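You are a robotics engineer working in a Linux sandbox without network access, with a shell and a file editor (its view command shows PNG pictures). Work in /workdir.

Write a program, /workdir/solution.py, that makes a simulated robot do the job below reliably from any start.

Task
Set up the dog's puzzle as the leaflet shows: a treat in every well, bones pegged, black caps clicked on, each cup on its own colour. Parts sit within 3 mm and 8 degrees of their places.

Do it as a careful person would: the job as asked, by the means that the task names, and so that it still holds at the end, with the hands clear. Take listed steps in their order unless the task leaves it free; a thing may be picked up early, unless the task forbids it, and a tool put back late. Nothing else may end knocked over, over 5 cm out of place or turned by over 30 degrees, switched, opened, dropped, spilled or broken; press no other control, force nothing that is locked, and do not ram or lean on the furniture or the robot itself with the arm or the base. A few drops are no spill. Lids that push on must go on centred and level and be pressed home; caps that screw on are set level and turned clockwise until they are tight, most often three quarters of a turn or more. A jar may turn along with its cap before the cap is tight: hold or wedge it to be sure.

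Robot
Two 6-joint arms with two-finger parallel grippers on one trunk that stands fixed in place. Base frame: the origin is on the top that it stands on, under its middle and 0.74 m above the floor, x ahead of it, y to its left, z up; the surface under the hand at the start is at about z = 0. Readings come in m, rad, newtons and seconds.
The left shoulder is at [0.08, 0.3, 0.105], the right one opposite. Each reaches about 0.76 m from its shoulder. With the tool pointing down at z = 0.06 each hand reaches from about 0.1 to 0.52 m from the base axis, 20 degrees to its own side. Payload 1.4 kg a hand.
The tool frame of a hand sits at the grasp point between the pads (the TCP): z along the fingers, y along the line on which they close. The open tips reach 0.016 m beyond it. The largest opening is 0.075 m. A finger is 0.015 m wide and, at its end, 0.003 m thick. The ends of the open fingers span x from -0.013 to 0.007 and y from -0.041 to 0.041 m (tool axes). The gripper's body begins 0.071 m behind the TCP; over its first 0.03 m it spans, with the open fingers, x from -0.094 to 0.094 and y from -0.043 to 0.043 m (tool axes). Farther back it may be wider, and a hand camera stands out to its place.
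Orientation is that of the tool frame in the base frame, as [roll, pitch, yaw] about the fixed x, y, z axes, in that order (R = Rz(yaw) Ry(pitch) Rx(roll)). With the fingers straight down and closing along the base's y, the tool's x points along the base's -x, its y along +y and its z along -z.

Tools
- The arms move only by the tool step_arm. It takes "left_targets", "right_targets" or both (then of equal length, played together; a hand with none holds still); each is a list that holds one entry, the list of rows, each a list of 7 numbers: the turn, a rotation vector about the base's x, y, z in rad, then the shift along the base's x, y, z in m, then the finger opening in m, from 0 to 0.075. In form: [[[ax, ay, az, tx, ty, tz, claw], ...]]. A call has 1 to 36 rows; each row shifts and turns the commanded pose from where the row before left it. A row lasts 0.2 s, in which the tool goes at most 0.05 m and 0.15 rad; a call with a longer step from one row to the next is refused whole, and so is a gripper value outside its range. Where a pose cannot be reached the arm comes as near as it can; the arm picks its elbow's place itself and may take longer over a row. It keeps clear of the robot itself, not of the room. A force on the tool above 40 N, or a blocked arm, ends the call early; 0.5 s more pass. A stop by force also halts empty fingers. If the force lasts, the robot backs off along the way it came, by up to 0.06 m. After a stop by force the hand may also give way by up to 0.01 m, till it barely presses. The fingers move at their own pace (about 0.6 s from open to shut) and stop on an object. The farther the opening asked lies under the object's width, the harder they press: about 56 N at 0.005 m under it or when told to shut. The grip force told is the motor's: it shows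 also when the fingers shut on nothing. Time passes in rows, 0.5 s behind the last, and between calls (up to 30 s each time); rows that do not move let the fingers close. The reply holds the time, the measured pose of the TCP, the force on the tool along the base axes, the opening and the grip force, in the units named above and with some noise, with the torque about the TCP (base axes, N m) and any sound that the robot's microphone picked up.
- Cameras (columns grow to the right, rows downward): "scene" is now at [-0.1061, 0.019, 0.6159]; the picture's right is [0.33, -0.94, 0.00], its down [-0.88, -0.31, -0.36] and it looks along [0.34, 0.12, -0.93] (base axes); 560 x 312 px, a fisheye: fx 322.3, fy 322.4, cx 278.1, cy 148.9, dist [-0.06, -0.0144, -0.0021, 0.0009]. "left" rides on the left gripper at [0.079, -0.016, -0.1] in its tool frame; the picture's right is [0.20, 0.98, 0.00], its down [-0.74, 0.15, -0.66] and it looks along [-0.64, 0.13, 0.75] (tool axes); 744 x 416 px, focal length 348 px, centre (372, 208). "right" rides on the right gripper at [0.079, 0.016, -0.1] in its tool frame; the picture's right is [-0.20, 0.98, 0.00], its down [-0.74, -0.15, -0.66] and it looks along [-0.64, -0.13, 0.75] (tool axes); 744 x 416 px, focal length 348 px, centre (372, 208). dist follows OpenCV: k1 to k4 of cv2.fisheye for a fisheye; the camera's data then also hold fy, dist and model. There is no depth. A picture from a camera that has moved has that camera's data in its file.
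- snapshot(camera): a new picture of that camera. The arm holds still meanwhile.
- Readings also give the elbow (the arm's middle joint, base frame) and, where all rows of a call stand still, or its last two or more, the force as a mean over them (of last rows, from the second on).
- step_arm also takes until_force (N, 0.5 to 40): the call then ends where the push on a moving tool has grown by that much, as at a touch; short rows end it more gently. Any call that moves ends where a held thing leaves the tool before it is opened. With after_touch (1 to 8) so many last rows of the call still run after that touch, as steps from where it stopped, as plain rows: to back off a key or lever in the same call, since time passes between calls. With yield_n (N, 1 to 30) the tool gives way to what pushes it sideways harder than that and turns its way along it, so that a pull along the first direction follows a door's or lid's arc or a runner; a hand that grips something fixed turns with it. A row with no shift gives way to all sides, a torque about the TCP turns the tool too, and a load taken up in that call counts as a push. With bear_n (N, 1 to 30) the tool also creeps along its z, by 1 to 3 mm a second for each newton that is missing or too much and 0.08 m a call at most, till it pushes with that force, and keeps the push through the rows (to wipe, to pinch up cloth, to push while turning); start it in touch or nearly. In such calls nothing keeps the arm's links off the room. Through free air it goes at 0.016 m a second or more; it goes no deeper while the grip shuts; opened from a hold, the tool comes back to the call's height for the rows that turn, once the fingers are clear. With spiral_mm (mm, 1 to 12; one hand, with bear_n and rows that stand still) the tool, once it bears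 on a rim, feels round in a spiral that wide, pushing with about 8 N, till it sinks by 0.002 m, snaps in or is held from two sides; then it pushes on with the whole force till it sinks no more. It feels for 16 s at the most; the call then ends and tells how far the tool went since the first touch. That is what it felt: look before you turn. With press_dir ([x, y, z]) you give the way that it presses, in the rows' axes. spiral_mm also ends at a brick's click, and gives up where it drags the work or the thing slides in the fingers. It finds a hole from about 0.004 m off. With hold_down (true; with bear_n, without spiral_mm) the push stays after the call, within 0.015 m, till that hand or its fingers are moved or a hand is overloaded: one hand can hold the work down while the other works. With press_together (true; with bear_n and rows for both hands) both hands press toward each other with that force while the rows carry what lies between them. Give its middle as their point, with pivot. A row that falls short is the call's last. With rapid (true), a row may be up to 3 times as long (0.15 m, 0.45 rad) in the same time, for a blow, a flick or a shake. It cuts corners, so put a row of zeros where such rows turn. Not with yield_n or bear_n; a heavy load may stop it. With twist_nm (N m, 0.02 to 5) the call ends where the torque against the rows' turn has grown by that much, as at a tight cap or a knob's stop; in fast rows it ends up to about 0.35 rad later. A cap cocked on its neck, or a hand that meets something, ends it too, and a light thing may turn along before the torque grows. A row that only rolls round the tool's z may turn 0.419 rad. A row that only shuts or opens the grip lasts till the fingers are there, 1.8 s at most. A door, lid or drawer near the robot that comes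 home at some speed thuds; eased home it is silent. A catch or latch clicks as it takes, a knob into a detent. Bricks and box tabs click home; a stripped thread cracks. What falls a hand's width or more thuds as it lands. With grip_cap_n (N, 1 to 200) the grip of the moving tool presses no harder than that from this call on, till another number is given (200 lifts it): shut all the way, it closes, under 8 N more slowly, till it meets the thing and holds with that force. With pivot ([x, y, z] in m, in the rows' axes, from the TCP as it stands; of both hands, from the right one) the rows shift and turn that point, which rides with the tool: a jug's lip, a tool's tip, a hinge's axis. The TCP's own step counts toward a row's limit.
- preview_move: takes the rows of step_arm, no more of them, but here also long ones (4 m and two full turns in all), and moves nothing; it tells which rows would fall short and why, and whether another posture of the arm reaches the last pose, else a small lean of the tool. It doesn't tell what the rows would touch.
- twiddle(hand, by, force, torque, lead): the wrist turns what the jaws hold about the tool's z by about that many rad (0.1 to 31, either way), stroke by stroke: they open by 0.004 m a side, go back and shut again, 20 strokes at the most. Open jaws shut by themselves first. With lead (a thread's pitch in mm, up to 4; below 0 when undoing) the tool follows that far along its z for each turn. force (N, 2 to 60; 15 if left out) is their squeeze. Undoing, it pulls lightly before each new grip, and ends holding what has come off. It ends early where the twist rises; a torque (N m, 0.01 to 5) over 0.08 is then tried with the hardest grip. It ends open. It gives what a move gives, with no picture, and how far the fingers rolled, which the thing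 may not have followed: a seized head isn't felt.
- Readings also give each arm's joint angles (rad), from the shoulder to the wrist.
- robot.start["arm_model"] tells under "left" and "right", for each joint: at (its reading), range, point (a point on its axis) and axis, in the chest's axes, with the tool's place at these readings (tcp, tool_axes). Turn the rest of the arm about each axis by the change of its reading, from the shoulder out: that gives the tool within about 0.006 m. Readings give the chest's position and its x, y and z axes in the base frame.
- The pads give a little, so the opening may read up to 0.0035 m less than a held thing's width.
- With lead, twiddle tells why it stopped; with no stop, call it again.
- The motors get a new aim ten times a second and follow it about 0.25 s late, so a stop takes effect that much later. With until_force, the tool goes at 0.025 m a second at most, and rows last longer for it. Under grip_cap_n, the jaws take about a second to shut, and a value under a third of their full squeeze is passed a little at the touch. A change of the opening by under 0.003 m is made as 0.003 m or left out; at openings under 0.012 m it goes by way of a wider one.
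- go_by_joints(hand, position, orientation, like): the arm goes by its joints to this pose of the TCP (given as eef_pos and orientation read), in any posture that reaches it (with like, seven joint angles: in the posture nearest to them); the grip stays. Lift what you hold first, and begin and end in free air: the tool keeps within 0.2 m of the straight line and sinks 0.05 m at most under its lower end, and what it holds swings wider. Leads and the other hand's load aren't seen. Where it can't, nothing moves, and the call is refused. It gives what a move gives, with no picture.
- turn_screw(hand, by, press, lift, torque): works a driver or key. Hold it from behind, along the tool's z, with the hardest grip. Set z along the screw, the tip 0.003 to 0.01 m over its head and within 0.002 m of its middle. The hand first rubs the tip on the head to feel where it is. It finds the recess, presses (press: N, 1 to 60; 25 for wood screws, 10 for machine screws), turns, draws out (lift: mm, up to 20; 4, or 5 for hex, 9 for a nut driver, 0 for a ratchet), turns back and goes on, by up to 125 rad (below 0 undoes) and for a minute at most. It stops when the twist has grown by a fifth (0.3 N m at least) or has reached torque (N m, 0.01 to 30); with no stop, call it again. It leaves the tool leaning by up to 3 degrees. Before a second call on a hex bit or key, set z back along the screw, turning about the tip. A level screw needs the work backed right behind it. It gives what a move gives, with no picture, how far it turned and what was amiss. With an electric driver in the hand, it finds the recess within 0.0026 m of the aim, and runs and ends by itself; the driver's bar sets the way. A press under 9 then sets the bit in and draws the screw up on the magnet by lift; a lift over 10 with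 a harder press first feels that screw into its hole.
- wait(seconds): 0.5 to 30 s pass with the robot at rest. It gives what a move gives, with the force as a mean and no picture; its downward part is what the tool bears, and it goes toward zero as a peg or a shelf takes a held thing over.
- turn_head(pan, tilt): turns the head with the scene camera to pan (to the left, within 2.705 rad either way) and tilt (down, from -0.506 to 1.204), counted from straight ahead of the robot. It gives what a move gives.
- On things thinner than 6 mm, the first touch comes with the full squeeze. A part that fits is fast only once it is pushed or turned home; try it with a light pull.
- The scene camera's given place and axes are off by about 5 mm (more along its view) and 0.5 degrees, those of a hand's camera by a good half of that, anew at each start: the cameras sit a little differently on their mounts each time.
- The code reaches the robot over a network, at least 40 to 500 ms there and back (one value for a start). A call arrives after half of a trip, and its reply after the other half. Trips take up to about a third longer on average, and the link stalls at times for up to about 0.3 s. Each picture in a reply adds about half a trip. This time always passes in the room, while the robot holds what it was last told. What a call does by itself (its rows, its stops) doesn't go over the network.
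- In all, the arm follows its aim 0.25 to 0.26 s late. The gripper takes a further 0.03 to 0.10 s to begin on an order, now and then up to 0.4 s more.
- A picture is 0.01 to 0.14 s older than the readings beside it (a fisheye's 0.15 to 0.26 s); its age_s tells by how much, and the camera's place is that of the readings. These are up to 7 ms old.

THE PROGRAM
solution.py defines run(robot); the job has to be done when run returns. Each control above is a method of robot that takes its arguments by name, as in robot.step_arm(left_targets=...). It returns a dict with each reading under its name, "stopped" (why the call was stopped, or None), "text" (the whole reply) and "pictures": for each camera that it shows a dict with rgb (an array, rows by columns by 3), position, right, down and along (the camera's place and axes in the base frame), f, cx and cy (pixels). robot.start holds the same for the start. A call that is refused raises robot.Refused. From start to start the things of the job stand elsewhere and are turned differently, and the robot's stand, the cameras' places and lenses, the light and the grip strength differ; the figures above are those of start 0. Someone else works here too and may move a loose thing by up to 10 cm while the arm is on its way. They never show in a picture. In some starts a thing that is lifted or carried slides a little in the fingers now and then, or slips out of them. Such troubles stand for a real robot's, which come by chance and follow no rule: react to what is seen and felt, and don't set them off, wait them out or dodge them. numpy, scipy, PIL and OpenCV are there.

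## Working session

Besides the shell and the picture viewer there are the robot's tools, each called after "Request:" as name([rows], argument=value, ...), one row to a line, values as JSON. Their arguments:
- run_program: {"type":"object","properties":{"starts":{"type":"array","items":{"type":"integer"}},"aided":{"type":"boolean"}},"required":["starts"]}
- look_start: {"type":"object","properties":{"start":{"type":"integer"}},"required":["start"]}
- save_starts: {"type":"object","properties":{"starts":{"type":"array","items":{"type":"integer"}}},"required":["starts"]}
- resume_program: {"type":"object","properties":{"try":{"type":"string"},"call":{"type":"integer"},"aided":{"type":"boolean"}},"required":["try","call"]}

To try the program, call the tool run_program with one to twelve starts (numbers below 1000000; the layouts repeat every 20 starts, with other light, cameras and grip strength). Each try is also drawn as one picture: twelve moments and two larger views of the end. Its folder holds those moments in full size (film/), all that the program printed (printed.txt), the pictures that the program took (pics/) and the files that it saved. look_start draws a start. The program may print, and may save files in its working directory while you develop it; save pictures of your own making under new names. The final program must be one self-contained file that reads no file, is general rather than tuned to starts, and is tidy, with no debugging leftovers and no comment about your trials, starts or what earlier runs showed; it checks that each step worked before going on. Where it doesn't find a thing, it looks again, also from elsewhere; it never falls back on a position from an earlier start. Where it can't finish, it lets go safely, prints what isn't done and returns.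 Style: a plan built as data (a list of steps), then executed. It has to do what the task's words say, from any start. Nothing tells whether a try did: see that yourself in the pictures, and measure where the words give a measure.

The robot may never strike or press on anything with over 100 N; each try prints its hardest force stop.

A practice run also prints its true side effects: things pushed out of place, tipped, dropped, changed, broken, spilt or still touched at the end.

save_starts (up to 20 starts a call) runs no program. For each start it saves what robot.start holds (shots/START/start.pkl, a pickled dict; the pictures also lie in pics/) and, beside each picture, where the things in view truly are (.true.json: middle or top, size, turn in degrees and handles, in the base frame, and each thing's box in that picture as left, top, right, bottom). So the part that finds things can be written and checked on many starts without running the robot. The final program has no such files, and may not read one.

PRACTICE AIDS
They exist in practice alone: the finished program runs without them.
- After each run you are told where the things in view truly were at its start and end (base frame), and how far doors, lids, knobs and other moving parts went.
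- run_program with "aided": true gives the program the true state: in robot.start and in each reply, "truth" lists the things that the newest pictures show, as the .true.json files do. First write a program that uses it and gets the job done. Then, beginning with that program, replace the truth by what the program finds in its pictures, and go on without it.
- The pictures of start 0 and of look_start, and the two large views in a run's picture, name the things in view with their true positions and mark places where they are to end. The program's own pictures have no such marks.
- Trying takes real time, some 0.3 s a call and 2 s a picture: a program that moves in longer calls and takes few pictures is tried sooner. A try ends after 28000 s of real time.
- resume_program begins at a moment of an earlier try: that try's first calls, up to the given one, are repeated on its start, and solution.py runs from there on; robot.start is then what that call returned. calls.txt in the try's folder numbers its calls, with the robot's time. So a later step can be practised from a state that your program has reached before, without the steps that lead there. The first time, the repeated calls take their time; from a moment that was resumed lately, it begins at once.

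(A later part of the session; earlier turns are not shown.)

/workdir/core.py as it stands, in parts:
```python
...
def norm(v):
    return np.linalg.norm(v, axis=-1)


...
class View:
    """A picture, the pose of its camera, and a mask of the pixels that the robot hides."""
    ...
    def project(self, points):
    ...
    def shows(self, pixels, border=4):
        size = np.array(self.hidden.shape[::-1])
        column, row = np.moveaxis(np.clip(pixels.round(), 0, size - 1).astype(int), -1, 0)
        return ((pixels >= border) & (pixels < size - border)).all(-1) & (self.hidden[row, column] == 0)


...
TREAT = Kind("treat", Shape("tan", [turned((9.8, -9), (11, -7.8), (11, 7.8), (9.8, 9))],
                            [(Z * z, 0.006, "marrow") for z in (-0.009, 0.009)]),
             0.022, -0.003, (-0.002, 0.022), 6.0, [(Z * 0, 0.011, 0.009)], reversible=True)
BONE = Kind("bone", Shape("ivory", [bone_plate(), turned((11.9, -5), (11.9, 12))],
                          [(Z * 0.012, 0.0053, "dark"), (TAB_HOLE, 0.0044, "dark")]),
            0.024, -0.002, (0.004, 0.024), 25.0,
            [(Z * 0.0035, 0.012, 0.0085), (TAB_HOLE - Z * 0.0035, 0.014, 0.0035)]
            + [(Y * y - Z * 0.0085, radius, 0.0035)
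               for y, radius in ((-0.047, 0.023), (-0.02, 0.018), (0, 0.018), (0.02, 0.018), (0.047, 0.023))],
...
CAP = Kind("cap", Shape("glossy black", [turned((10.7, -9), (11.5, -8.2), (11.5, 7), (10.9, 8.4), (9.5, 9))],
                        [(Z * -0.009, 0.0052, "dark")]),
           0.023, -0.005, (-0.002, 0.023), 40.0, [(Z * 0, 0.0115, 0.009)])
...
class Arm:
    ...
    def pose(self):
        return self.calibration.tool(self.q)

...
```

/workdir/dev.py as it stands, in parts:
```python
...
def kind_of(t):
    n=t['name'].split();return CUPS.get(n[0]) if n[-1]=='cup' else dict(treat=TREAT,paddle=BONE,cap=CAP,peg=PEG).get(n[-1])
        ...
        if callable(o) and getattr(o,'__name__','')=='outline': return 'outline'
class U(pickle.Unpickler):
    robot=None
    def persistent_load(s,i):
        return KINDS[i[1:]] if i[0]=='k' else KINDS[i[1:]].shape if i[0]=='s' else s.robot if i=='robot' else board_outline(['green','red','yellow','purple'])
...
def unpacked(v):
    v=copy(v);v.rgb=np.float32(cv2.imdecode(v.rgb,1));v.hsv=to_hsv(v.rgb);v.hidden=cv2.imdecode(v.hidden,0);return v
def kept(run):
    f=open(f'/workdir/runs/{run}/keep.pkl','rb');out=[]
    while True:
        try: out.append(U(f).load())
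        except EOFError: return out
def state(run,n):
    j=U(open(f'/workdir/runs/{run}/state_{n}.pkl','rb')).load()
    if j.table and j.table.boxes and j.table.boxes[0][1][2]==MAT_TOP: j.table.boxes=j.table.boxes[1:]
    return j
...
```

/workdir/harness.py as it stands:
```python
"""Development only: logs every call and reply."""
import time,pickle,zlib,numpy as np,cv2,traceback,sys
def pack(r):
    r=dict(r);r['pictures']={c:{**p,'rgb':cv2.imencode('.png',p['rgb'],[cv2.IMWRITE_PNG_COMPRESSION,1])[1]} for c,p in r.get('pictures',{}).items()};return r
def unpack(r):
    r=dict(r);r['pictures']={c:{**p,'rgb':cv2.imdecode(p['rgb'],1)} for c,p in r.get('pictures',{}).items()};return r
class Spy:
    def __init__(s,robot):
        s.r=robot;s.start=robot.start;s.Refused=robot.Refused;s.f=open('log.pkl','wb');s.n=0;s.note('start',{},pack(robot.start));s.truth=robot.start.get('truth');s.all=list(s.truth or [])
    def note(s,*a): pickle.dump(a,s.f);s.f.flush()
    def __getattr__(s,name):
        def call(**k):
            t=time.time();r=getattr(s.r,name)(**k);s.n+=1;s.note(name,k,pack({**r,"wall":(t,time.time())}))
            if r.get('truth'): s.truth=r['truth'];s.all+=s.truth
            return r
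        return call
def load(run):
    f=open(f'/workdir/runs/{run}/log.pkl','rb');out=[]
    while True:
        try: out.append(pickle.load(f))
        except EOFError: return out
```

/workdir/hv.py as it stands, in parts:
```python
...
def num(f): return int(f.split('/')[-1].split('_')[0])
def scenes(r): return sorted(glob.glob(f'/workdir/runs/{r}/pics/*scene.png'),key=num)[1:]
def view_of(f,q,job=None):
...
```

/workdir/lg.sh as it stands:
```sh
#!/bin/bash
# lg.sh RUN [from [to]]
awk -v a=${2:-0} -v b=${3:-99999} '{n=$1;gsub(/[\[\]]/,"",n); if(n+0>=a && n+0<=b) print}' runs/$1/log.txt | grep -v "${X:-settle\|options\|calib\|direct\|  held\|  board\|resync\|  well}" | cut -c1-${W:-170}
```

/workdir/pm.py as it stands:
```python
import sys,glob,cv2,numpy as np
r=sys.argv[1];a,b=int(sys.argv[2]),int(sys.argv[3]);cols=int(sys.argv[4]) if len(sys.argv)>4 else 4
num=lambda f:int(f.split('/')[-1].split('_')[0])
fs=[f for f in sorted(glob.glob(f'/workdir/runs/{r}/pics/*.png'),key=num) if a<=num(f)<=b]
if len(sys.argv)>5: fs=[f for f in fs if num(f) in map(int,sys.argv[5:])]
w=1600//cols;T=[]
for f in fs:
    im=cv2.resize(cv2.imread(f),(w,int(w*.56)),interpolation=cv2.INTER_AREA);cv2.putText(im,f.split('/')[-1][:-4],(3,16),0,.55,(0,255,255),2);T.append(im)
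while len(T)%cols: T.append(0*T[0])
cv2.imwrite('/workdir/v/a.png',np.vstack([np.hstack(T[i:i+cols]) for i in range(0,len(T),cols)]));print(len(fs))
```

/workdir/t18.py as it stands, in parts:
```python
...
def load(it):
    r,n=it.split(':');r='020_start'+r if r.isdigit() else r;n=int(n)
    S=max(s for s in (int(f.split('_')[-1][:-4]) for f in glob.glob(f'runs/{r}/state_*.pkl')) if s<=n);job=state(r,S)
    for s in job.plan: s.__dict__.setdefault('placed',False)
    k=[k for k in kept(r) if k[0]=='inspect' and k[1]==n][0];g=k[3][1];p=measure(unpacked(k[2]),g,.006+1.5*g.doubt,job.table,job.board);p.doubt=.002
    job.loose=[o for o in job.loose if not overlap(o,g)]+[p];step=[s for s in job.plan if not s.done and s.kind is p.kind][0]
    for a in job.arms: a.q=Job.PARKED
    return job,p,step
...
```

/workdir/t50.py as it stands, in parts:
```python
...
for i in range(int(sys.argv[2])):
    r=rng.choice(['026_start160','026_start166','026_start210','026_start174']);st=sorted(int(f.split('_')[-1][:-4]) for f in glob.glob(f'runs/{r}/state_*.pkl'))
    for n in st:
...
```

```bash
cd /workdir; ./lg.sh 031_start357 0 400 | grep -n "!!\|search" | head -30; echo; ./lg.sh 031_start358 0 400 | grep  "!!\|search" | head -30; echo;  ./lg.sh 031_start353 0 400 | grep  "!!\|search" | head -30;  echo;  ./lg.sh 031_start350 0 400 | grep  "!!\|search" | head -30; echo; ./lg.sh 031_start346 335 400
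```

```text
91:[160] !! treat 8: TEST DROP treat [274 130 180]
94:[177]   search treat 0.31 0.17 [334.2 426.5  11. ]
95:[177]   search treat 0.29 0.08 [336.9 459.9  11. ]
96:[179]   search treat 0.47 0.18 [119.3 208.6  11.1]
97:[179]   search treat 0.34 0.16 [116.9 170.2  11. ]
99:[203]   search treat 0.22 0.06 [ 53.8 -38.5  11. ]
100:[215]   search treat 0.22 0.10 [ 456.2 -251.7   12.7]
101:[219]   search treat 0.71 0.02 [-80.7 -25.9  11. ]
102:[219]   search treat 0.41 0.12 [  11.1 -109.2   11.1]
103:[223]   search treat 0.53 0.04 [327.  213.4  20. ]
104:[225]   search treat 0.31 0.21 [111.7 191.2  11. ]
105:[225]   search treat 0.31 0.13 [117.6 285.5  11. ]
106:[225]   search treat 0.25 0.28 [ 66.2 191.7  11. ]
107:[230]   search treat 0.21 0.39 [ 429.7 -182.2   22.1]
108:[235]   search treat 0.41 0.20 [-64.8  11.2  11. ]
109:[235]   search treat 0.21 0.04 [ 6.1 97.  11. ]
110:[239]   search treat 0.22 0.16 [ 454.5 -224.7   11.1]
111:[239]   search treat 0.21 0.10 [ 616.4 -235.2   11.1]
112:[241]   search treat 0.26 0.04 [103.6 -97.4  11. ]
113:[241]   search treat 0.23 0.06 [  48.1 -115.8   11. ]
114:[241]   search treat 0.23 0.10 [  45.5 -182.4   11. ]
115:[245]   search treat 0.31 0.03 [277.  460.   11.1]
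116:[248]   search treat 0.68 0.02 [ 327.3 -339.5   20. ]
117:[248]   search treat 0.27 0.04 [ 412.8 -183.3   20. ]
118:[254]   search treat 0.22 0.05 [ 435.3 -383.2   11. ]
119:[254]   search treat 0.20 0.04 [ 577.9 -445.    11. ]
120:[258]   search treat 0.35 0.13 [260.9 466.   11. ]
121:[258]   search treat 0.23 0.16 [110.9 345.5  11.1]
122:[258]   search treat 0.20 0.06 [141.4 639.8  11. ]
123:[263]   search treat 0.40 0.02 [ 290.4 -576.5   11. ]

[26]   search treat 0.32 0.08 [123.3 329.5  11. ]
[26]   search treat 0.31 0.05 [165.7 298.7  11. ]
[26]   search treat 0.22 0.07 [110.4 246.1  11. ]
[26]   search treat 0.21 0.08 [391.3 504.5  11. ]
[46]   search treat 0.82 0.03 [ 366.1 -545.7   11. ]
[46]   search treat 0.71 0.22 [ 412.6 -562.1   11. ]
[46]   search treat 0.58 0.28 [ 426.  -561.8   11. ]
[46]   search treat 0.39 0.14 [ 411.4 -378.    11. ]
[46]   search treat 0.35 0.17 [ 354.4 -492.5   11. ]
[50]   search treat 0.24 0.02 [149.  -85.3  11. ]
[54]   search treat 0.28 0.12 [487.3  28.   22.1]
[54]   search treat 0.20 0.26 [497.8 192.7  12.6]
[56]   search treat 0.48 0.05 [104.1 -75.   11. ]
[56]   search treat 0.32 0.04 [106.5 -77.1  11. ]
[56]   search treat 0.31 0.08 [ 46.5 -77.3  11. ]
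[60]   search treat 0.50 0.02 [462.9  19.5  20. ]
[60]   search treat 0.21 0.30 [498.2 171.6  22.3]
[66]   search treat 0.82 0.82 [510.5 310.3  11. ]
[78] !! treat 1: TEST DROP treat [359 -38 108]
[96] !! treat 2: TEST DROP treat [374  68 123]
[111] !! treat 2: TEST DROP treat [334  66 128]
[228] !! treat 7: TEST DROP treat [292  79 147]
[265]   search treat 0.89 0.05 [ 394.1 -555.    11. ]
[265]   search treat 0.44 0.04 [ 421.1 -558.    11.1]
[265]   search treat 0.39 0.05 [ 372.9 -408.6   11. ]
[265]   search treat 0.38 0.09 [ 407.  -380.1   11. ]
[265]   search treat 0.37 0.09 [ 365.3 -457.4   11.1]
[269]   search treat 0.25 0.02 [149.4 -86.8  11. ]
[269]   search treat 0.23 0.33 [261.1  39.   50. ]
[269]   search treat 0.21 0.54 [260.3  31.7  18.2]

[176] !! treat 8: the treat is not where it was seen
[190]   search treat 0.70 0.85 [182.2 132.   11.1]
[234] !! bone 2: no arm can move the bone
[240] !! bone 2: the bone is not where it was seen
[255] !! bone 2: TEST DROP bone [ 343 -346  155]
[279]   search bone 0.35 0.15 [ 330.4 -381.3   51.2]
[279]   search bone 0.32 0.21 [ 360.3 -296.2   21.4]
[289]   search bone 0.33 0.23 [535.2 -47.7  12.3]

[34] !! treat 1: TEST DROP treat [ 392 -332  139]
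[49] !! treat 1: TEST DROP treat [ 359 -322  123]
[64] !! treat 2: TEST DROP treat [ 400 -245  231]
[191]   search treat 0.37 0.15 [ 356.4 -796.3   11. ]
[191]   search treat 0.27 0.02 [ 496.9 -731.9   11. ]
[191]   search treat 0.22 0.17 [ 362.8 -750.4   11.1]
[195]   search treat 0.41 0.08 [372.8 -75.8  21.4]
[195]   search treat 0.28 0.16 [390.2 172.   11.1]
[199]   search treat 0.26 0.24 [504.6 -79.6  13.1]
[201]   search treat 0.67 0.06 [377.2  -6.9  20. ]
[201]   search treat 0.31 0.86 [ 513.3 -185.4   11. ]
[203]   search treat 0.25 0.14 [ 251.9 -268.8   50. ]
[203]   search treat 0.21 0.21 [ 256.6 -258.2   50. ]
[205]   search treat 0.21 0.26 [ 255.8 -255.7   50. ]
[207]   search treat 0.49 0.03 [162.8 -76.2  11. ]
[207]   search treat 0.21 0.08 [117.2 -59.6  11. ]
[213]   search treat 0.37 0.62 [ 512.6 -311.3    9.1]
[221] !! treat 7: the right arm stopped: stopped in row 10 (right hand): the held thing left the tool; the commanded pose is now the measured one
[273]   search treat 0.37 0.24 [ 357.3 -795.6   11. ]
[273]   search treat 0.28 0.01 [ 498.7 -727.5   11. ]
[273]   search treat 0.21 0.12 [ 363.  -750.5   11. ]
[277]   search treat 0.40 0.01 [372.4 -75.5  20. ]
[277]   search treat 0.28 0.16 [390.  171.8  11.1]
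[281]   search treat 0.21 0.45 [ 250.8 -258.2   41.2]
[285] !! treat 8: the treat is not where it was seen
[299]   search treat 0.40 0.04 [369.5 -77.6  20. ]
[299]   search treat 0.29 0.18 [389.7 171.7  11.1]
[303]   search treat 0.36 0.94 [ 515.  -310.3    9. ]
[356] !! bone 2: TEST DROP bone [ 382 -322  154]

[340]   search bone 0.24 0.18 [330.7 133.   21.2]
[344]   search bone 0.24 0.20 [513.5 -77.   16.9]
[358] end cpu 141
```

```bash
cd /workdir; cat > t51.py <<'E'
from dev import *
import glob
def num(f): return int(f.split('/')[-1].split('_')[0])
T=[]
for s in (342,344,346,353,357,358):
    r=f'031_start{s}';f=sorted(glob.glob(f'runs/{r}/pics/*scene.png'),key=num)[-1]
    st=sorted(glob.glob(f'runs/{r}/state_*.pkl'),key=lambda f:int(f.split('_')[-1][:-4]))[-1];job=state(r,int(st.split('_')[-1][:-4]))
    j=json.load(open(f[:-4]+'.json'));j['rgb']=cv2.imread(f);v=View(j,job.head);p=v.project(job.board[0])
    c=cv2.getRectSubPix(cv2.imread(f),(260,180),tuple(map(float,p)));c=cv2.resize(c,(520,360),interpolation=cv2.INTER_CUBIC);cv2.putText(c,f'{s} {num(f)}',(3,16),0,.55,(0,255,255),2);T.append(c)
cv2.imwrite('v/a.png',np.vstack([np.hstack(T[:3]),np.hstack(T[3:])]))
E
python3 t51.py; cat /tmp/wells28.txt
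```

```text
runs/028_start320 7
runs/028_start322 8
runs/028_start323 8Traceback (most recent call last):
  File "/workdir/t51.py", line 7, in <module>
    st=sorted(glob.glob(f'runs/{r}/state_*.pkl'),key=lambda f:int(f.split('_')[-1][:-4]))[-1];job=state(r,int(st.split('_')[-1][:-4]))
                                                                                                  ~~~~~^^^^^^^^^^^^^^^^^^^^^^^^^^^^^^^
  File "/workdir/dev.py", line 31, in state
    j=U(open(f'/workdir/runs/{run}/state_{n}.pkl','rb')).load()
AttributeError: Can't get attribute 'Refused' on <module '__main__' from '/workdir/t51.py'>
```

View /workdir/v/a.png

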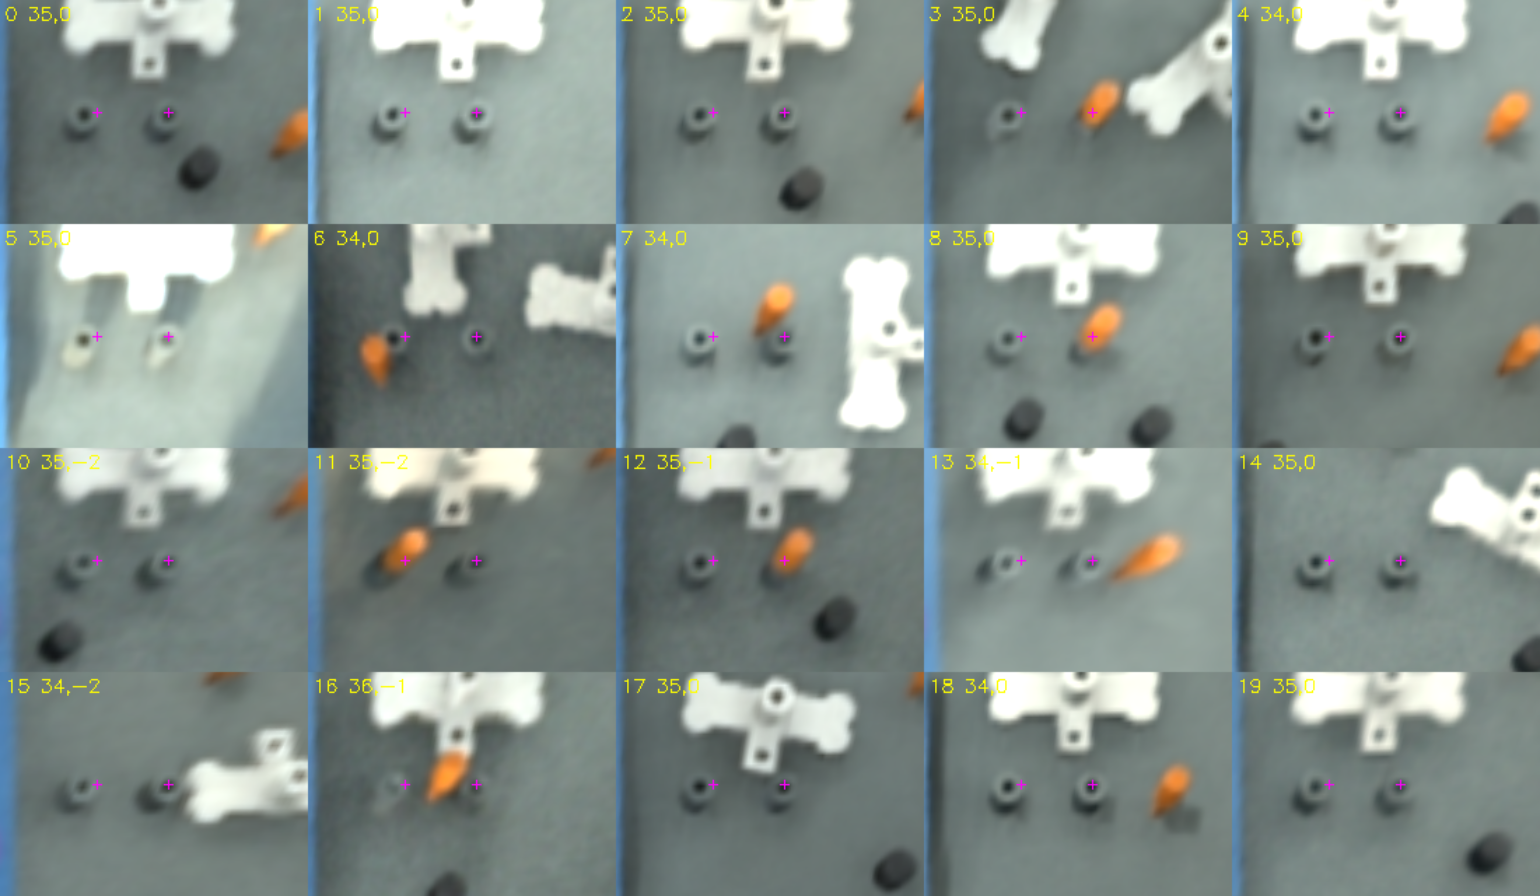

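```bash
cd /workdir; sed -i 's/^class U(pickle.Unpickler):/class U(pickle.Unpickler):\n    def find_class(s,m,n):\n        return Exception if n=="Refused" and s.robot is None else super().find_class(m,n)/' dev.py; python3 t51.py
```

```text
(no output)
```

View /workdir/v/a.png

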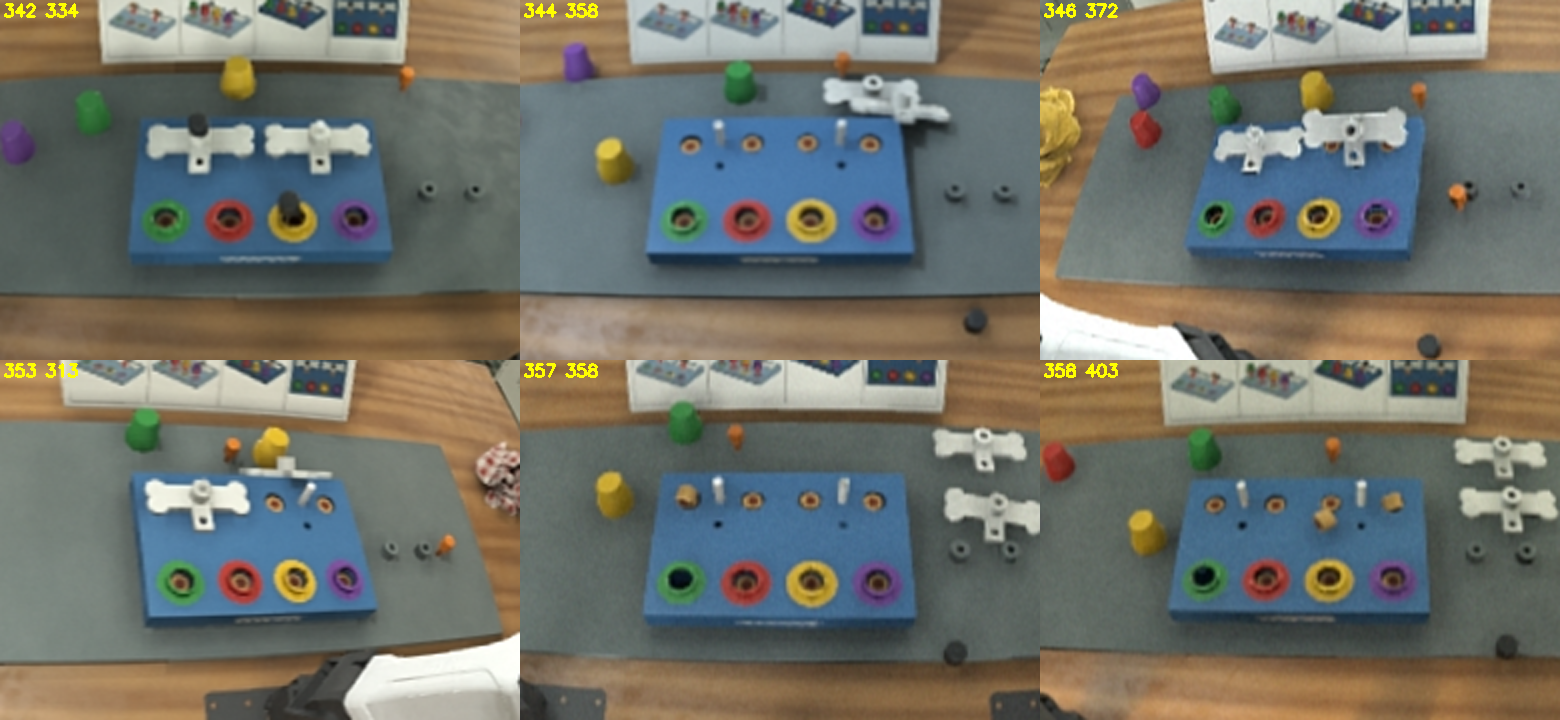

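```bash
cd /workdir; cat > t52.py <<'E'
from dev import *
for s in (342,344,346,353,357,358):
    K=kept(f'031_start{s}');print(s,[(k[0][0],k[1]) for k in K if k[0] in('inspect','survey','after')][-45:])
    print('   ',[(t['name'],np.int32(np.array(t['centre'])*1000).tolist(),t['tilt'],t['yaw']) for t in [k for k in K if k[0]=='survey' and k[2].fisheye][-1][4] if kind_of(t) in (BONE,CAP,TREAT)])
E
python3 t52.py; cat /tmp/wells28.txt
```

```text
342 [('a', 217), ('i', 220), ('i', 222), ('a', 239), ('i', 243), ('s', 254), ('i', 256), ('a', 263), ('a', 268), ('a', 275), ('i', 278), ('s', 281), ('s', 289), ('s', 291), ('s', 293), ('s', 298), ('s', 300), ('s', 302), ('s', 306), ('s', 310), ('s', 315), ('s', 317), ('s', 321), ('s', 326), ('s', 330), ('s', 334), ('s', 339), ('s', 344), ('s', 346), ('s', 350), ('s', 354), ('s', 357), ('s', 359), ('s', 361), ('s', 363), ('s', 366), ('s', 370), ('s', 374), ('s', 376), ('s', 379), ('s', 381), ('s', 384), ('s', 387), ('s', 389), ('s', 391)]
    [('marrow treat', [255, -66, 27], 0, -24.0), ('marrow treat', [358, -62, 27], 0, -135.0), ('marrow treat', [255, 73, 27], 0, -8.0), ('marrow treat', [253, 4, 27], 0, 159.0), ('marrow treat', [358, 74, 27], 0, 57.0), ('marrow treat', [356, 1, 27], 0, -131.0), ('bone paddle', [348, -98, 51], 0, -90.0), ('bone paddle', [348, 38, 51], 0, -90.0), ('black post cap', [265, -60, 56], 0, -179.0), ('black post cap', [358, 38, 73], 0, 82.0)]
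344 [('a', 121), ('i', 124), ('a', 138), ('i', 141), ('s', 151), ('a', 154), ('i', 158), ('s', 169), ('a', 172), ('i', 176), ('a', 191), ('i', 194), ('a', 210), ('i', 213), ('a', 230), ('i', 233), ('a', 245), ('i', 250), ('i', 252), ('s', 263), ('a', 265), ('i', 268), ('i', 270), ('s', 282), ('a', 285), ('i', 290), ('s', 294), ('a', 296), ('i', 299), ('s', 302), ('a', 305), ('s', 313), ('s', 315), ('s', 319), ('s', 324), ('s', 326), ('s', 330), ('s', 334), ('s', 336), ('s', 340), ('s', 343), ('s', 347), ('s', 349), ('s', 353), ('s', 355)]
    [('marrow treat', [254, 52, 27], 0, -69.0), ('marrow treat', [359, 53, 27], 0, -179.0), ('marrow treat', [253, -12, 27], 0, -3.0), ('marrow treat', [356, 124, 27], 0, 105.0), ('marrow treat', [254, 122, 27], 0, -129.0), ('marrow treat', [358, -83, 27], 0, 120.0), ('marrow treat', [254, -80, 27], 0, -102.0), ('marrow treat', [359, -11, 27], 0, 50.0), ('bone paddle', [449, -95, 21], 0, -90.0), ('bone paddle', [416, -126, 40], 34, -93.0)]
346 [('i', 115), ('a', 127), ('i', 130), ('a', 142), ('i', 145), ('i', 147), ('i', 160), ('a', 174), ('i', 178), ('i', 191), ('a', 203), ('s', 212), ('i', 214), ('i', 216), ('i', 230), ('a', 242), ('i', 245), ('i', 247), ('s', 259), ('a', 261), ('i', 263), ('i', 265), ('a', 283), ('i', 289), ('i', 294), ('s', 306), ('a', 308), ('i', 310), ('i', 312), ('s', 316), ('a', 318), ('s', 326), ('s', 328), ('s', 330), ('s', 332), ('s', 334), ('s', 336), ('s', 338), ('s', 340), ('s', 342), ('s', 344), ('s', 346), ('s', 348), ('s', 352), ('s', 356)]
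    [('marrow treat', [358, 238, 27], 0, -160.0), ('marrow treat', [357, 167, 27], 0, -151.0), ('bone paddle', [348, 338, 51], 0, -90.0), ('bone paddle', [341, 201, 72], 47, -87.0), ('black post cap', [118, 104, 9], 0, 102.0), ('black post cap', [87, 46, 9], 0, -178.0)]
353 [('i', 176), ('s', 179), ('s', 187), ('s', 190), ('i', 195), ('a', 210), ('i', 214), ('i', 216), ('a', 231), ('i', 234), ('s', 237), ('i', 240), ('s', 244), ('i', 246), ('i', 248), ('s', 258), ('a', 260), ('s', 268), ('s', 271), ('s', 273), ('s', 275), ('s', 277), ('s', 279), ('s', 281), ('s', 283), ('s', 285), ('s', 287), ('s', 289), ('s', 293), ('s', 298), ('s', 300), ('s', 302), ('s', 304), ('s', 306), ('s', 308), ('s', 312), ('s', 314), ('s', 316), ('s', 320), ('s', 323), ('s', 328), ('s', 332), ('s', 336), ('s', 338), ('s', 342)]
    [('marrow treat', [204, -177, 27], 180, 29.0), ('marrow treat', [307, -312, 27], 0, 107.0), ('marrow treat', [205, -314, 27], 0, -67.0), ('marrow treat', [204, -248, 27], 180, 144.0), ('marrow treat', [308, -384, 27], 0, -68.0), ('marrow treat', [203, -381, 27], 0, -130.0), ('bone paddle', [359, -344, 41], 54, -90.0), ('bone paddle', [298, -212, 51], 0, -90.0)]
357 [('s', 254), ('s', 258), ('s', 260), ('s', 263), ('s', 266), ('s', 268), ('s', 271), ('s', 273), ('s', 276), ('s', 279), ('s', 282), ('s', 285), ('s', 287), ('s', 289), ('s', 292), ('s', 294), ('s', 297), ('a', 300), ('s', 308), ('s', 310), ('s', 313), ('s', 315), ('s', 320), ('s', 324), ('s', 328), ('s', 333), ('s', 335), ('s', 337), ('s', 341), ('s', 343), ('s', 345), ('s', 349), ('s', 351), ('s', 353), ('s', 357), ('s', 359), ('s', 361), ('s', 364), ('s', 366), ('s', 369), ('s', 371), ('s', 373), ('s', 376), ('s', 378), ('s', 380)]
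    [('marrow treat', [205, -13, 27], 0, -149.0), ('marrow treat', [308, -83, 27], 0, 46.0), ('marrow treat', [309, -13, 27], 0, -171.0), ('marrow treat', [308, 125, 27], 0, -89.0), ('marrow treat', [203, 54, 27], 0, -139.0), ('marrow treat', [308, 52, 27], 0, 21.0), ('marrow treat', [308, 126, 47], 90, 76.0), ('marrow treat', [206, -83, 27], 0, 19.0), ('bone paddle', [405, -230, 21], 0, -90.0), ('bone paddle', [304, -230, 21], 0, -99.0)]
358 [('s', 99), ('a', 102), ('i', 104), ('s', 115), ('a', 118), ('i', 123), ('i', 125), ('a', 138), ('i', 141), ('a', 155), ('i', 158), ('a', 171), ('i', 174), ('i', 176), ('a', 195), ('i', 199), ('i', 201), ('a', 217), ('i', 221), ('s', 232), ('a', 235), ('i', 237), ('a', 254), ('s', 263), ('s', 265), ('s', 269), ('i', 274), ('i', 279), ('i', 281), ('s', 291), ('a', 294), ('s', 302), ('s', 305), ('s', 307), ('s', 311), ('i', 313), ('i', 315), ('i', 320), ('i', 325), ('i', 330), ('i', 335), ('i', 340), ('i', 345), ('i', 350), ('s', 354)]
    [('marrow treat', [358, 175, 27], 0, -58.0), ('marrow treat', [358, -34, 40], 66, 107.0), ('marrow treat', [255, 36, 27], 180, -10.0), ('marrow treat', [360, 37, 27], 180, -66.0), ('marrow treat', [254, 104, 27], 180, -118.0), ('marrow treat', [256, -33, 27], 180, -101.0), ('marrow treat', [357, 102, 27], 0, -147.0), ('marrow treat', [326, 43, 50], 90, 36.0), ('bone paddle', [455, -180, 21], 0, -90.0), ('bone paddle', [370, -180, 21], 0, -90.0)]
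runs/028_start320 7
runs/028_start322 8
runs/028_start323 8
runs/028_start324 7
runs/028_start325 7
runs/028_start327 7
runs/028_start328 8
runs/028_start330 8
runs/028_start332 7
```

```bash
cd /workdir; X="settle\|calib" ./lg.sh 031_start358 228 356; python3 pm.py 031_start358 0 400 4 81 82 83 84 235 237 254 265 269 274 279 281 313 315 320 325
```

```text
[228] !! treat 7: TEST DROP treat [292  79 147]
[232]  board again 0.65 [0. 0. 0.] [ 0. -0.  0.]
[232] == treat 7 cpu 76
[235]   board 0.72 430 [ 0.4 -0.2  0. ] [-0.1  0.1 -0.1]
[235]     truth-found [ -0.1 -68.1  -0.1] tilt 180
[235]    well 58 [0.35, 0.41, 0.49, 0.51] 27
[235]   way 4.46 after 4 [('l', 24, [254, 104])]
[235]   way 4.68 after 73 [('l', 23, [399, 259]), ('l', 35, [254, 104])]
[237]    options 0.87 t91 z11 0.44 t91 z11 0.20 t0 z9 0.40 t90 z20 0.32 t89 z11 0.15 t89 z20 0.25 t89 z11 0.13 t90 z20 0.40 t90 z11 0.21 t11 z10 0.32 t50 z13 0.38 t26 z12
[237]     truth-found [ 4.3 -0.5 -0.2] tilt 90
[237]   seen treat 0.87 [510.7 310.5  11.2] tilt 91 moved [0.2 0.2 0.2]
[237]   way 3.52 after 4 [('l', 24, [254, 104])]
[237]   way 3.52 after 1 [('l', 24, [254, 104])]
[237]   take left grasp 24 cost 3.52 q [-0.   0.3  1.8  0.5  1.5 -0. ]
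[243]   grip gap 19.9 in hand [-4.2  0.4 14.9] 7.1
[245]     truth-found [ 0.8 -0.8  3.4] tilt 91
[245]   held 0.86 [-2.3 -0.3  2.6] [ 0.5 -0.3  1.5]
[248]   board 0.77 401 [-1.3 -5.3  2.7] [-0.3  0.2  0.1]
[248]     truth-found [-0.9  4.4 -0.5] tilt 179
[248]   held 0.73 [-0.5 -0.2  1.3] [0.9 2.3 2.3]
[248]   miss 12.5
[254]   board 0.77 405 [-0.9 -3.6  2.5] [-0.2  0.2  0.3]
[254]     truth-found [ 0.4  3.6 -2.6] tilt 180
[254]    well 64 [1.81, 1.84, 1.86, 1.91] 88
[255] == treat 8 cpu 83
[263]  board again 0.66 [ 0.1  0.  -0. ] [ 0. -0.  0.]
[265]    options 0.01 t90 z11 0.02 t89 z11 -0.03 t0 z9 -0.03 t89 z11 0.03 t90 z11 -0.02 t89 z11 0.05 t90 z11
[265]   search treat 0.89 0.05 [ 394.1 -555.    11. ]
[265]    options -0.03 t90 z11 0.04 t89 z11 -0.02 t0 z9 -0.05 t89 z11 -0.02 t89 z11 -0.02 t90 z11 -0.02 t90 z11
[265]   search treat 0.44 0.04 [ 421.1 -558.    11.1]
[265]    options 0.05 t89 z11 0.00 t89 z11 0.04 t89 z11 -0.01 t0 z9 -0.03 t89 z11 -0.04 t90 z11 0.00 t89 z11
[265]   search treat 0.39 0.05 [ 372.9 -408.6   11. ]
[265]    options 0.05 t89 z11 -0.00 t90 z11 0.09 t90 z11 -0.02 t0 z9 0.05 t90 z11 -0.02 t90 z11 -0.02 t89 z11
[265]   search treat 0.38 0.09 [ 407.  -380.1   11. ]
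[265]    options 0.04 t90 z11 0.09 t89 z11 -0.03 t90 z11 -0.01 t89 z11 -0.01 t0 z9 -0.03 t89 z11 -0.02 t89 z11
[265]   search treat 0.37 0.09 [ 365.3 -457.4   11.1]
[269]    options 0.01 t90 z11 0.02 t89 z11 -0.01 t90 z11 -0.01 t90 z11 -0.00 t89 z11 -0.00 t0 z9 -0.01 t90 z11
[269]   search treat 0.25 0.02 [149.4 -86.8  11. ]
[269]    options 0.20 t89 z50 0.18 t90 z50 0.27 t90 z50 0.15 t89 z50 0.33 t90 z50 0.08 t0 z48 -0.02 t89 z50 0.05 t19 z50 0.07 t15 z50 0.23 t15 z42 -0.13 t19 z50 0.17 t26 
[269]   search treat 0.23 0.33 [261.1  39.   50. ]
[269]    options 0.54 t0 z18 0.01 t89 z20 0.23 t90 z20 0.22 t88 z20 0.01 t89 z20 0.19 t89 z50 0.17 t90 z50 0.06 t89 z50 0.04 t89 z20 0.47 t2 z20 0.47 t3 z20 0.47 t3 z19 0
[269]   search treat 0.21 0.54 [260.3  31.7  18.2]
[269]   way inf after 31 []
[269]   way inf after 8 []
[274]    options 0.05 t90 z50 0.03 t90 z50 0.18 t0 z48 -0.06 t89 z50 -0.07 t89 z50 -0.06 t90 z50 -0.01 t90 z50 -0.23 t34 z51 -0.22 t32 z51 0.08 t9 z41 -0.23 t32 z51 0.14 
[274]    options 0.03 t90 z50 0.05 t89 z50 0.18 t0 z48 0.33 t90 z50 -0.05 t89 z50 -0.07 t89 z50 -0.07 t90 z50 -0.15 t33 z51 -0.24 t36 z52 0.13 t7 z39 -0.20 t32 z51 0.03 t
[274]     truth-found [ -5.7   5.3 -23. ] tilt 180
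[274]   seen treat 0.33 [260.7  30.7  50. ] tilt 90 moved [ 0.3 -1.  31.8]
[279]    options 0.05 t90 z50 0.43 t0 z48 0.35 t89 z50 0.25 t89 z50 0.26 t89 z50 0.31 t89 z50 0.05 t90 z50 0.43 t10 z36 0.38 t15 z50 0.40 t14 z50 0.34 t16 z50 0.38 t15 z5
[279]     truth-found [ -7.  -3. -21.] tilt 180
[279]   seen treat 0.43 [262.  39.  48.] tilt 0 moved [ 1.6  7.3 29.8]
[279]   way 1.74 after 27 [('l', 40, [254, 172])]
[281]    options 0.08 t89 z50 -0.07 t89 z50 0.01 t89 z50 -0.03 t89 z50 0.09 t89 z50 0.25 t0 z48 0.03 t90 z50 0.15 t0 z48 -0.01 t30 z51 0.00 t30 z51 -0.03 t47 z52 -0.06 t1
[281]     truth-found [ -2.8  -4.4 -21. ] tilt 180
[281]   seen treat 0.25 [257.8  40.4  48. ] tilt 0 moved [-4.2  1.4  0. ]
[281]   way 0.61 after 13 [('l', 40, [254, 172])]
[281]   take left grasp 40 cost 0.61 q [ 0.7  0.3  1.6  1.4  1.1 -1.7]
[285]   grip gap 0.0 in hand [-0.1  0.4 16.1] 27.4
[285] !! treat 8: the fingers missed the treat
[291]  board again 0.66 [ 0.1  0.1 -0. ] [ 0. -0.  0.]
[291] == treat 8 cpu 107
[294]   board 0.78 257 [-0.4  0.4  0.1] [ 0.1  0.2 -0. ]
[294]     truth-found [ -0.4 -68.8  -0.4] tilt 180
[294]    well 62 [0.43, 0.48, 0.49, 0.5] 35
[302]  board again 0.66 [ 0.1  0.  -0. ] [ 0. -0.  0.]
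[305]    options 0.03 t89 z11 0.01 t89 z11 0.04 t89 z11 -0.02 t89 z11 0.02 t90 z11 -0.01 t90 z11 0.00 t0 z9
[305]   search treat 0.37 0.04 [ 366.4 -449.7   11. ]
[305]    options 0.04 t90 z11 0.04 t90 z11 0.04 t0 z9 -0.04 t90 z11 -0.00 t90 z11 -0.02 t89 z11 0.00 t90 z11
[305]   search treat 0.36 0.04 [ 351.4 -470.1   11. ]
[305]    options 0.10 t89 z11 0.03 t89 z11 0.05 t90 z11 0.02 t89 z11 0.06 t90 z11 0.00 t0 z9 0.04 t89 z11
[305]   search treat 0.36 0.10 [ 365.4 -422.5   11. ]
[305]    options 0.03 t89 z11 0.02 t89 z11 -0.02 t90 z11 -0.01 t0 z9 -0.00 t90 z11 -0.02 t89 z11 0.02 t89 z11
[305]   search treat 0.35 0.03 [ 376.6 -468.4   11. ]
[305]    options -0.01 t90 z11 -0.01 t0 z9 0.01 t89 z11 -0.01 t89 z11 -0.01 t89 z11 -0.02 t89 z11 -0.01 t89 z11
[305]   search treat 0.33 0.01 [ 488.3 -405.5   11. ]
[307]    options -0.01 t90 z11 0.02 t89 z11 -0.03 t0 z9 -0.02 t89 z11 0.06 t89 z11 -0.02 t90 z11 -0.02 t90 z11
[307]   search treat 0.86 0.06 [ 381.  -553.6   11. ]
[307]    options -0.02 t90 z11 0.04 t89 z11 0.03 t0 z9 -0.04 t89 z11 -0.03 t89 z11 -0.02 t90 z11 -0.05 t89 z11
[307]   search treat 0.44 0.04 [ 422.9 -556.6   11.1]
[307]    options 0.11 t89 z11 0.01 t90 z11 -0.02 t90 z11 -0.02 t89 z11 0.03 t0 z9 -0.02 t89 z11 -0.03 t90 z11
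[307]   search treat 0.38 0.11 [ 410. -381.   11.]
[307]    options 0.06 t88 z11 0.20 t90 z11 -0.04 t0 z9 -0.03 t90 z11 0.04 t90 z11 0.06 t89 z11 0.04 t89 z11
[307]   search treat 0.37 0.20 [ 355.2 -494.7   11. ]
[307]    options 0.03 t89 z11 -0.02 t90 z11 0.03 t0 z9 -0.02 t90 z11 -0.01 t90 z11 -0.03 t89 z11 -0.02 t89 z11
[307]   search treat 0.31 0.03 [ 410.6 -557.     9. ]
[311]    options 0.00 t89 z11 0.03 t90 z11 -0.01 t90 z11 -0.00 t89 z11 -0.00 t89 z11 -0.01 t0 z9 -0.01 t90 z11
[311]   search treat 0.24 0.03 [148.4 -85.8  11. ]
[311]    options 0.51 t0 z18 0.16 t89 z19 -0.02 t90 z20 0.20 t90 z20 0.09 t90 z50 -0.03 t90 z50 0.26 t90 z50 0.05 t89 z20 0.03 t89 z19 0.42 t5 z20 0.48 t15 z13 0.50 t14 z
[311]   search treat 0.22 0.51 [260.5  31.3  18.2]
[311]   way inf after 31 []
[311]   way inf after 8 []
[313]    options 0.47 t0 z48 0.29 t90 z50 0.24 t89 z50 0.30 t89 z50 0.32 t89 z50 0.36 t89 z50 0.26 t89 z50 0.45 t9 z37 0.39 t15 z50 0.37 t15 z50 0.42 t9 z39 0.43 t10 z38 
[313]     truth-found [ -7.1  -3.8 -23.4] tilt 180
[313]   seen treat 0.53 [262.1  39.8  50.4] tilt 16 moved [ 1.6  8.6 32.1]
[313]   way 0.25 after 7 [('l', 38, [254, 172])]
[315]    options 0.17 t0 z48 0.08 t90 z50 0.03 t90 z50 0.28 t90 z50 0.19 t89 z50 -0.04 t89 z50 0.03 t89 z50 0.02 t9 z49 0.02 t9 z49 0.07 t10 z49 0.02 t10 z49 0.08 t10 z49
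[315]     truth-found [ -8.8  -2.6 -23. ] tilt 180
[315]   seen treat 0.28 [263.8  38.6  50. ] tilt 90 moved [ 1.7 -1.2 -0.3]
[320]    options 0.22 t90 z50 0.21 t89 z50 0.17 t90 z50 0.36 t90 z50 0.25 t90 z50 0.26 t89 z50 0.29 t0 z48 0.33 t5 z48 0.07 t32 z51 -0.00 t38 z52 0.07 t23 z51 0.15 t12 z4
[320]    options 0.17 t0 z48 0.07 t90 z50 0.18 t91 z50 0.15 t90 z50 0.19 t90 z50 0.41 t90 z50 0.07 t90 z50 0.07 t9 z49 0.21 t10 z49 0.19 t17 z50 0.04 t10 z40 0.06 t25 z41
[320]     truth-found [ -5.7   3.3 -23.1] tilt 180
[320]   seen treat 0.41 [260.7  32.7  50.1] tilt 90 moved [-1.4 -7.1 -0.3]
[320]   way inf after 15 []
[320]   way 5.36 after 73 [('l', 75, [299, 359]), ('l', 25, [254, 172])]
[325]    options 0.39 t89 z50 0.19 t89 z50 0.23 t89 z50 0.34 t89 z50 0.29 t89 z50 0.11 t90 z50 0.18 t0 z48 0.12 t87 z50 0.09 t27 z51 0.06 t37 z52 0.08 t28 z51 0.08 t29 z5
[325]    options 0.35 t89 z50 0.25 t90 z50 0.20 t89 z50 0.34 t89 z50 0.26 t89 z50 0.09 t89 z50 0.24 t0 z48 0.23 t32 z51 0.23 t38 z52 -0.10 t34 z41 0.13 t31 z51 0.07 t29 z
[325]     truth-found [ -0.3   0.3 -23. ] tilt 180
[325]   seen treat 0.39 [255.3  35.7  50. ] tilt 89 moved [-5.4  2.9 -0. ]
[330]    options 0.04 t90 z50 0.19 t90 z50 0.23 t90 z50 0.40 t90 z50 0.36 t89 z50 0.08 t0 z48 0.22 t90 z50 0.28 t100 z51 -0.06 t36 z59 -0.04 t46 z52 0.10 t41 z52 -0.06 t7
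[330]     truth-found [ -5.    3.1 -23.1] tilt 180
[330]   seen treat 0.40 [260.   32.9  50.1] tilt 90 moved [-0.7  0.2  0. ]
[330]   way inf after 14 []
[330]   way 5.36 after 74 [('l', 73, [299, 359]), ('l', 25, [254, 172])]
[335]    options 0.33 t89 z50 0.26 t90 z50 0.30 t89 z50 0.20 t89 z50 0.30 t89 z50 0.18 t0 z48 -0.02 t90 z50 0.19 t90 z50 0.24 t36 z52 0.05 t35 z52 0.15 t31 z51 0.06 t19 z
[335]    options 0.25 t90 z50 0.33 t89 z50 0.02 t89 z50 0.31 t89 z50 0.34 t89 z50 -0.06 t90 z50 0.17 t0 z48 0.24 t32 z51 0.24 t36 z52 -0.28 t35 z52 0.19 t31 z51 -0.08 t33
[335]     truth-found [  3.   -0.4 -23. ] tilt 180
[335]   seen treat 0.34 [252.   36.4  50. ] tilt 89 moved [-7.9  3.4 -0. ]
[340]    options 0.23 t89 z50 0.49 t90 z50 0.35 t90 z50 0.19 t90 z50 0.19 t89 z50 0.06 t0 z48 0.06 t90 z50 0.45 t96 z50 0.17 t52 z52 -0.05 t30 z51 0.32 t35 z52 -0.04 t29 
[340]     truth-found [ -4.9   2.8 -23.1] tilt 180
[340]   seen treat 0.49 [259.9  33.2  50.1] tilt 90 moved [-0.1  0.2  0. ]
[340]   way inf after 14 []
[340]   way 5.36 after 74 [('l', 73, [299, 359]), ('l', 25, [254, 172])]
[345]    options 0.33 t89 z50 0.32 t89 z50 0.37 t89 z50 0.25 t89 z50 0.03 t89 z50 0.16 t0 z48 0.12 t89 z50 0.10 t89 z50 0.21 t36 z52 0.23 t36 z52 -0.04 t26 z51 0.11 t30 z
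[345]    options 0.32 t89 z50 0.16 t0 z48 0.31 t89 z50 0.25 t89 z50 0.28 t89 z50 0.38 t89 z50 0.04 t89 z50 0.21 t32 z51 0.08 t13 z50 -0.04 t29 z41 0.11 t25 z51 0.14 t32 z
[345]     truth-found [ -0.9  -2.8 -23. ] tilt 180
[345]   seen treat 0.38 [255.9  38.8  50. ] tilt 89 moved [-3.9  5.7 -0. ]
[350]    options 0.18 t90 z50 0.10 t89 z50 0.16 t89 z50 0.05 t90 z50 0.17 t90 z50 0.28 t89 z50 0.02 t0 z48 -0.01 t112 z52 0.11 t53 z52 -0.16 t42 z52 -0.17 t29 z51 0.25 t4
[350]    options 0.19 t0 z48 0.02 t90 z50 0.09 t90 z50 0.17 t90 z50 0.38 t90 z50 0.01 t90 z50 -0.01 t89 z50 0.21 t14 z50 0.11 t28 z51 0.20 t14 z50 0.19 t14 z50 0.16 t10 z
[350]     truth-found [ -5.    2.4 -23.1] tilt 180
[350]   seen treat 0.38 [260.   33.6  50.1] tilt 90 moved [ 0.1  0.4 -0. ]
[350]   way inf after 14 []
[350]   way 5.36 after 76 [('l', 73, [299, 359]), ('l', 25, [254, 172])]
[350] !! treat 8: the looks at the treat don't agree
[354]  board again 0.66 [ 0.1 -0.  -0. ] [ 0. -0.  0.]
[354] == treat 8 cpu 153
[356]   board 0.66 373 [ 0.1  1.  -1.1] [0.2 0.2 0.2]
[356] end cpu 154
4
```

View /workdir/v/a.png

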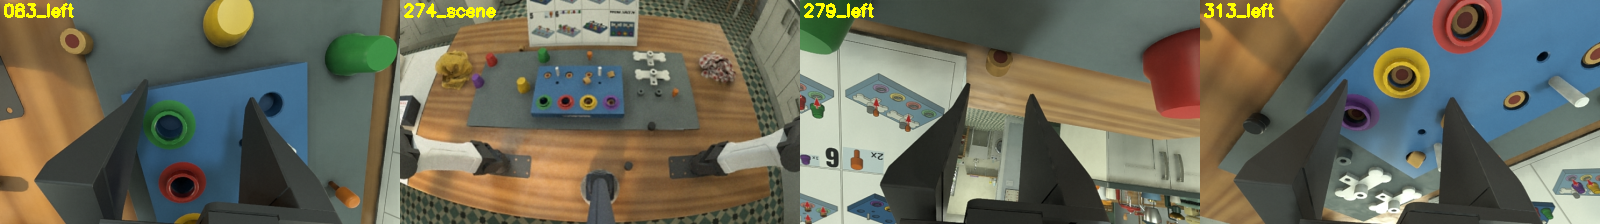

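```bash
cd /workdir; cat > t53.py <<'E'
from dev import *
T=[]
for s,n0,c in ((342,276,(265,-60,56)),(357,160,(308,126,47)),(358,229,(326,43,50)),(358,80,(358,-34,40)),(344,283,(416,-126,40)),(353,256,(359,-344,41)),(346,303,(341,201,72))):
    c=np.array(c)/1000;row=[]
    for tag,n,v,things,truth,board in kept(f'031_start{s}'):
        if n<n0 or v.fisheye is not None or len(row)==8 or tag=='held': continue
        if norm(v.pose[0]-c)>.36 or (c-v.pose[0])@v.pose[1][:,2]<.05: continue
        v=unpacked(v);p=v.project(c)
        if not v.shows(p,20): continue
        h=int((.04 if s in(342,357,358) else .08)*348/norm(c-v.pose[0]));im=cv2.resize(cv2.getRectSubPix(np.uint8(v.rgb),(2*h,2*h),tuple(map(float,p))),(190,190));cv2.putText(im,f'{s} {tag[0]}{n} {int(norm(v.pose[0]-c)*1000)}',(2,14),0,.45,(255,255,0),1);row.append(im)
    T.append(np.hstack(row+[np.zeros((190,190,3),np.uint8)]*(8-len(row))))
cv2.imwrite('v/a.png',np.vstack(T)[...,::-1])
E
python3 t53.py; cat /tmp/wells28.txt
```

```text
runs/028_start320 7
runs/028_start322 8
runs/028_start323 8
runs/028_start324 7
runs/028_start325 7
runs/028_start327 7
runs/028_start328 8
runs/028_start330 8
runs/028_start332 7
runs/028_start334 8
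runs/028_start336 6
runs/028_start337 8
```

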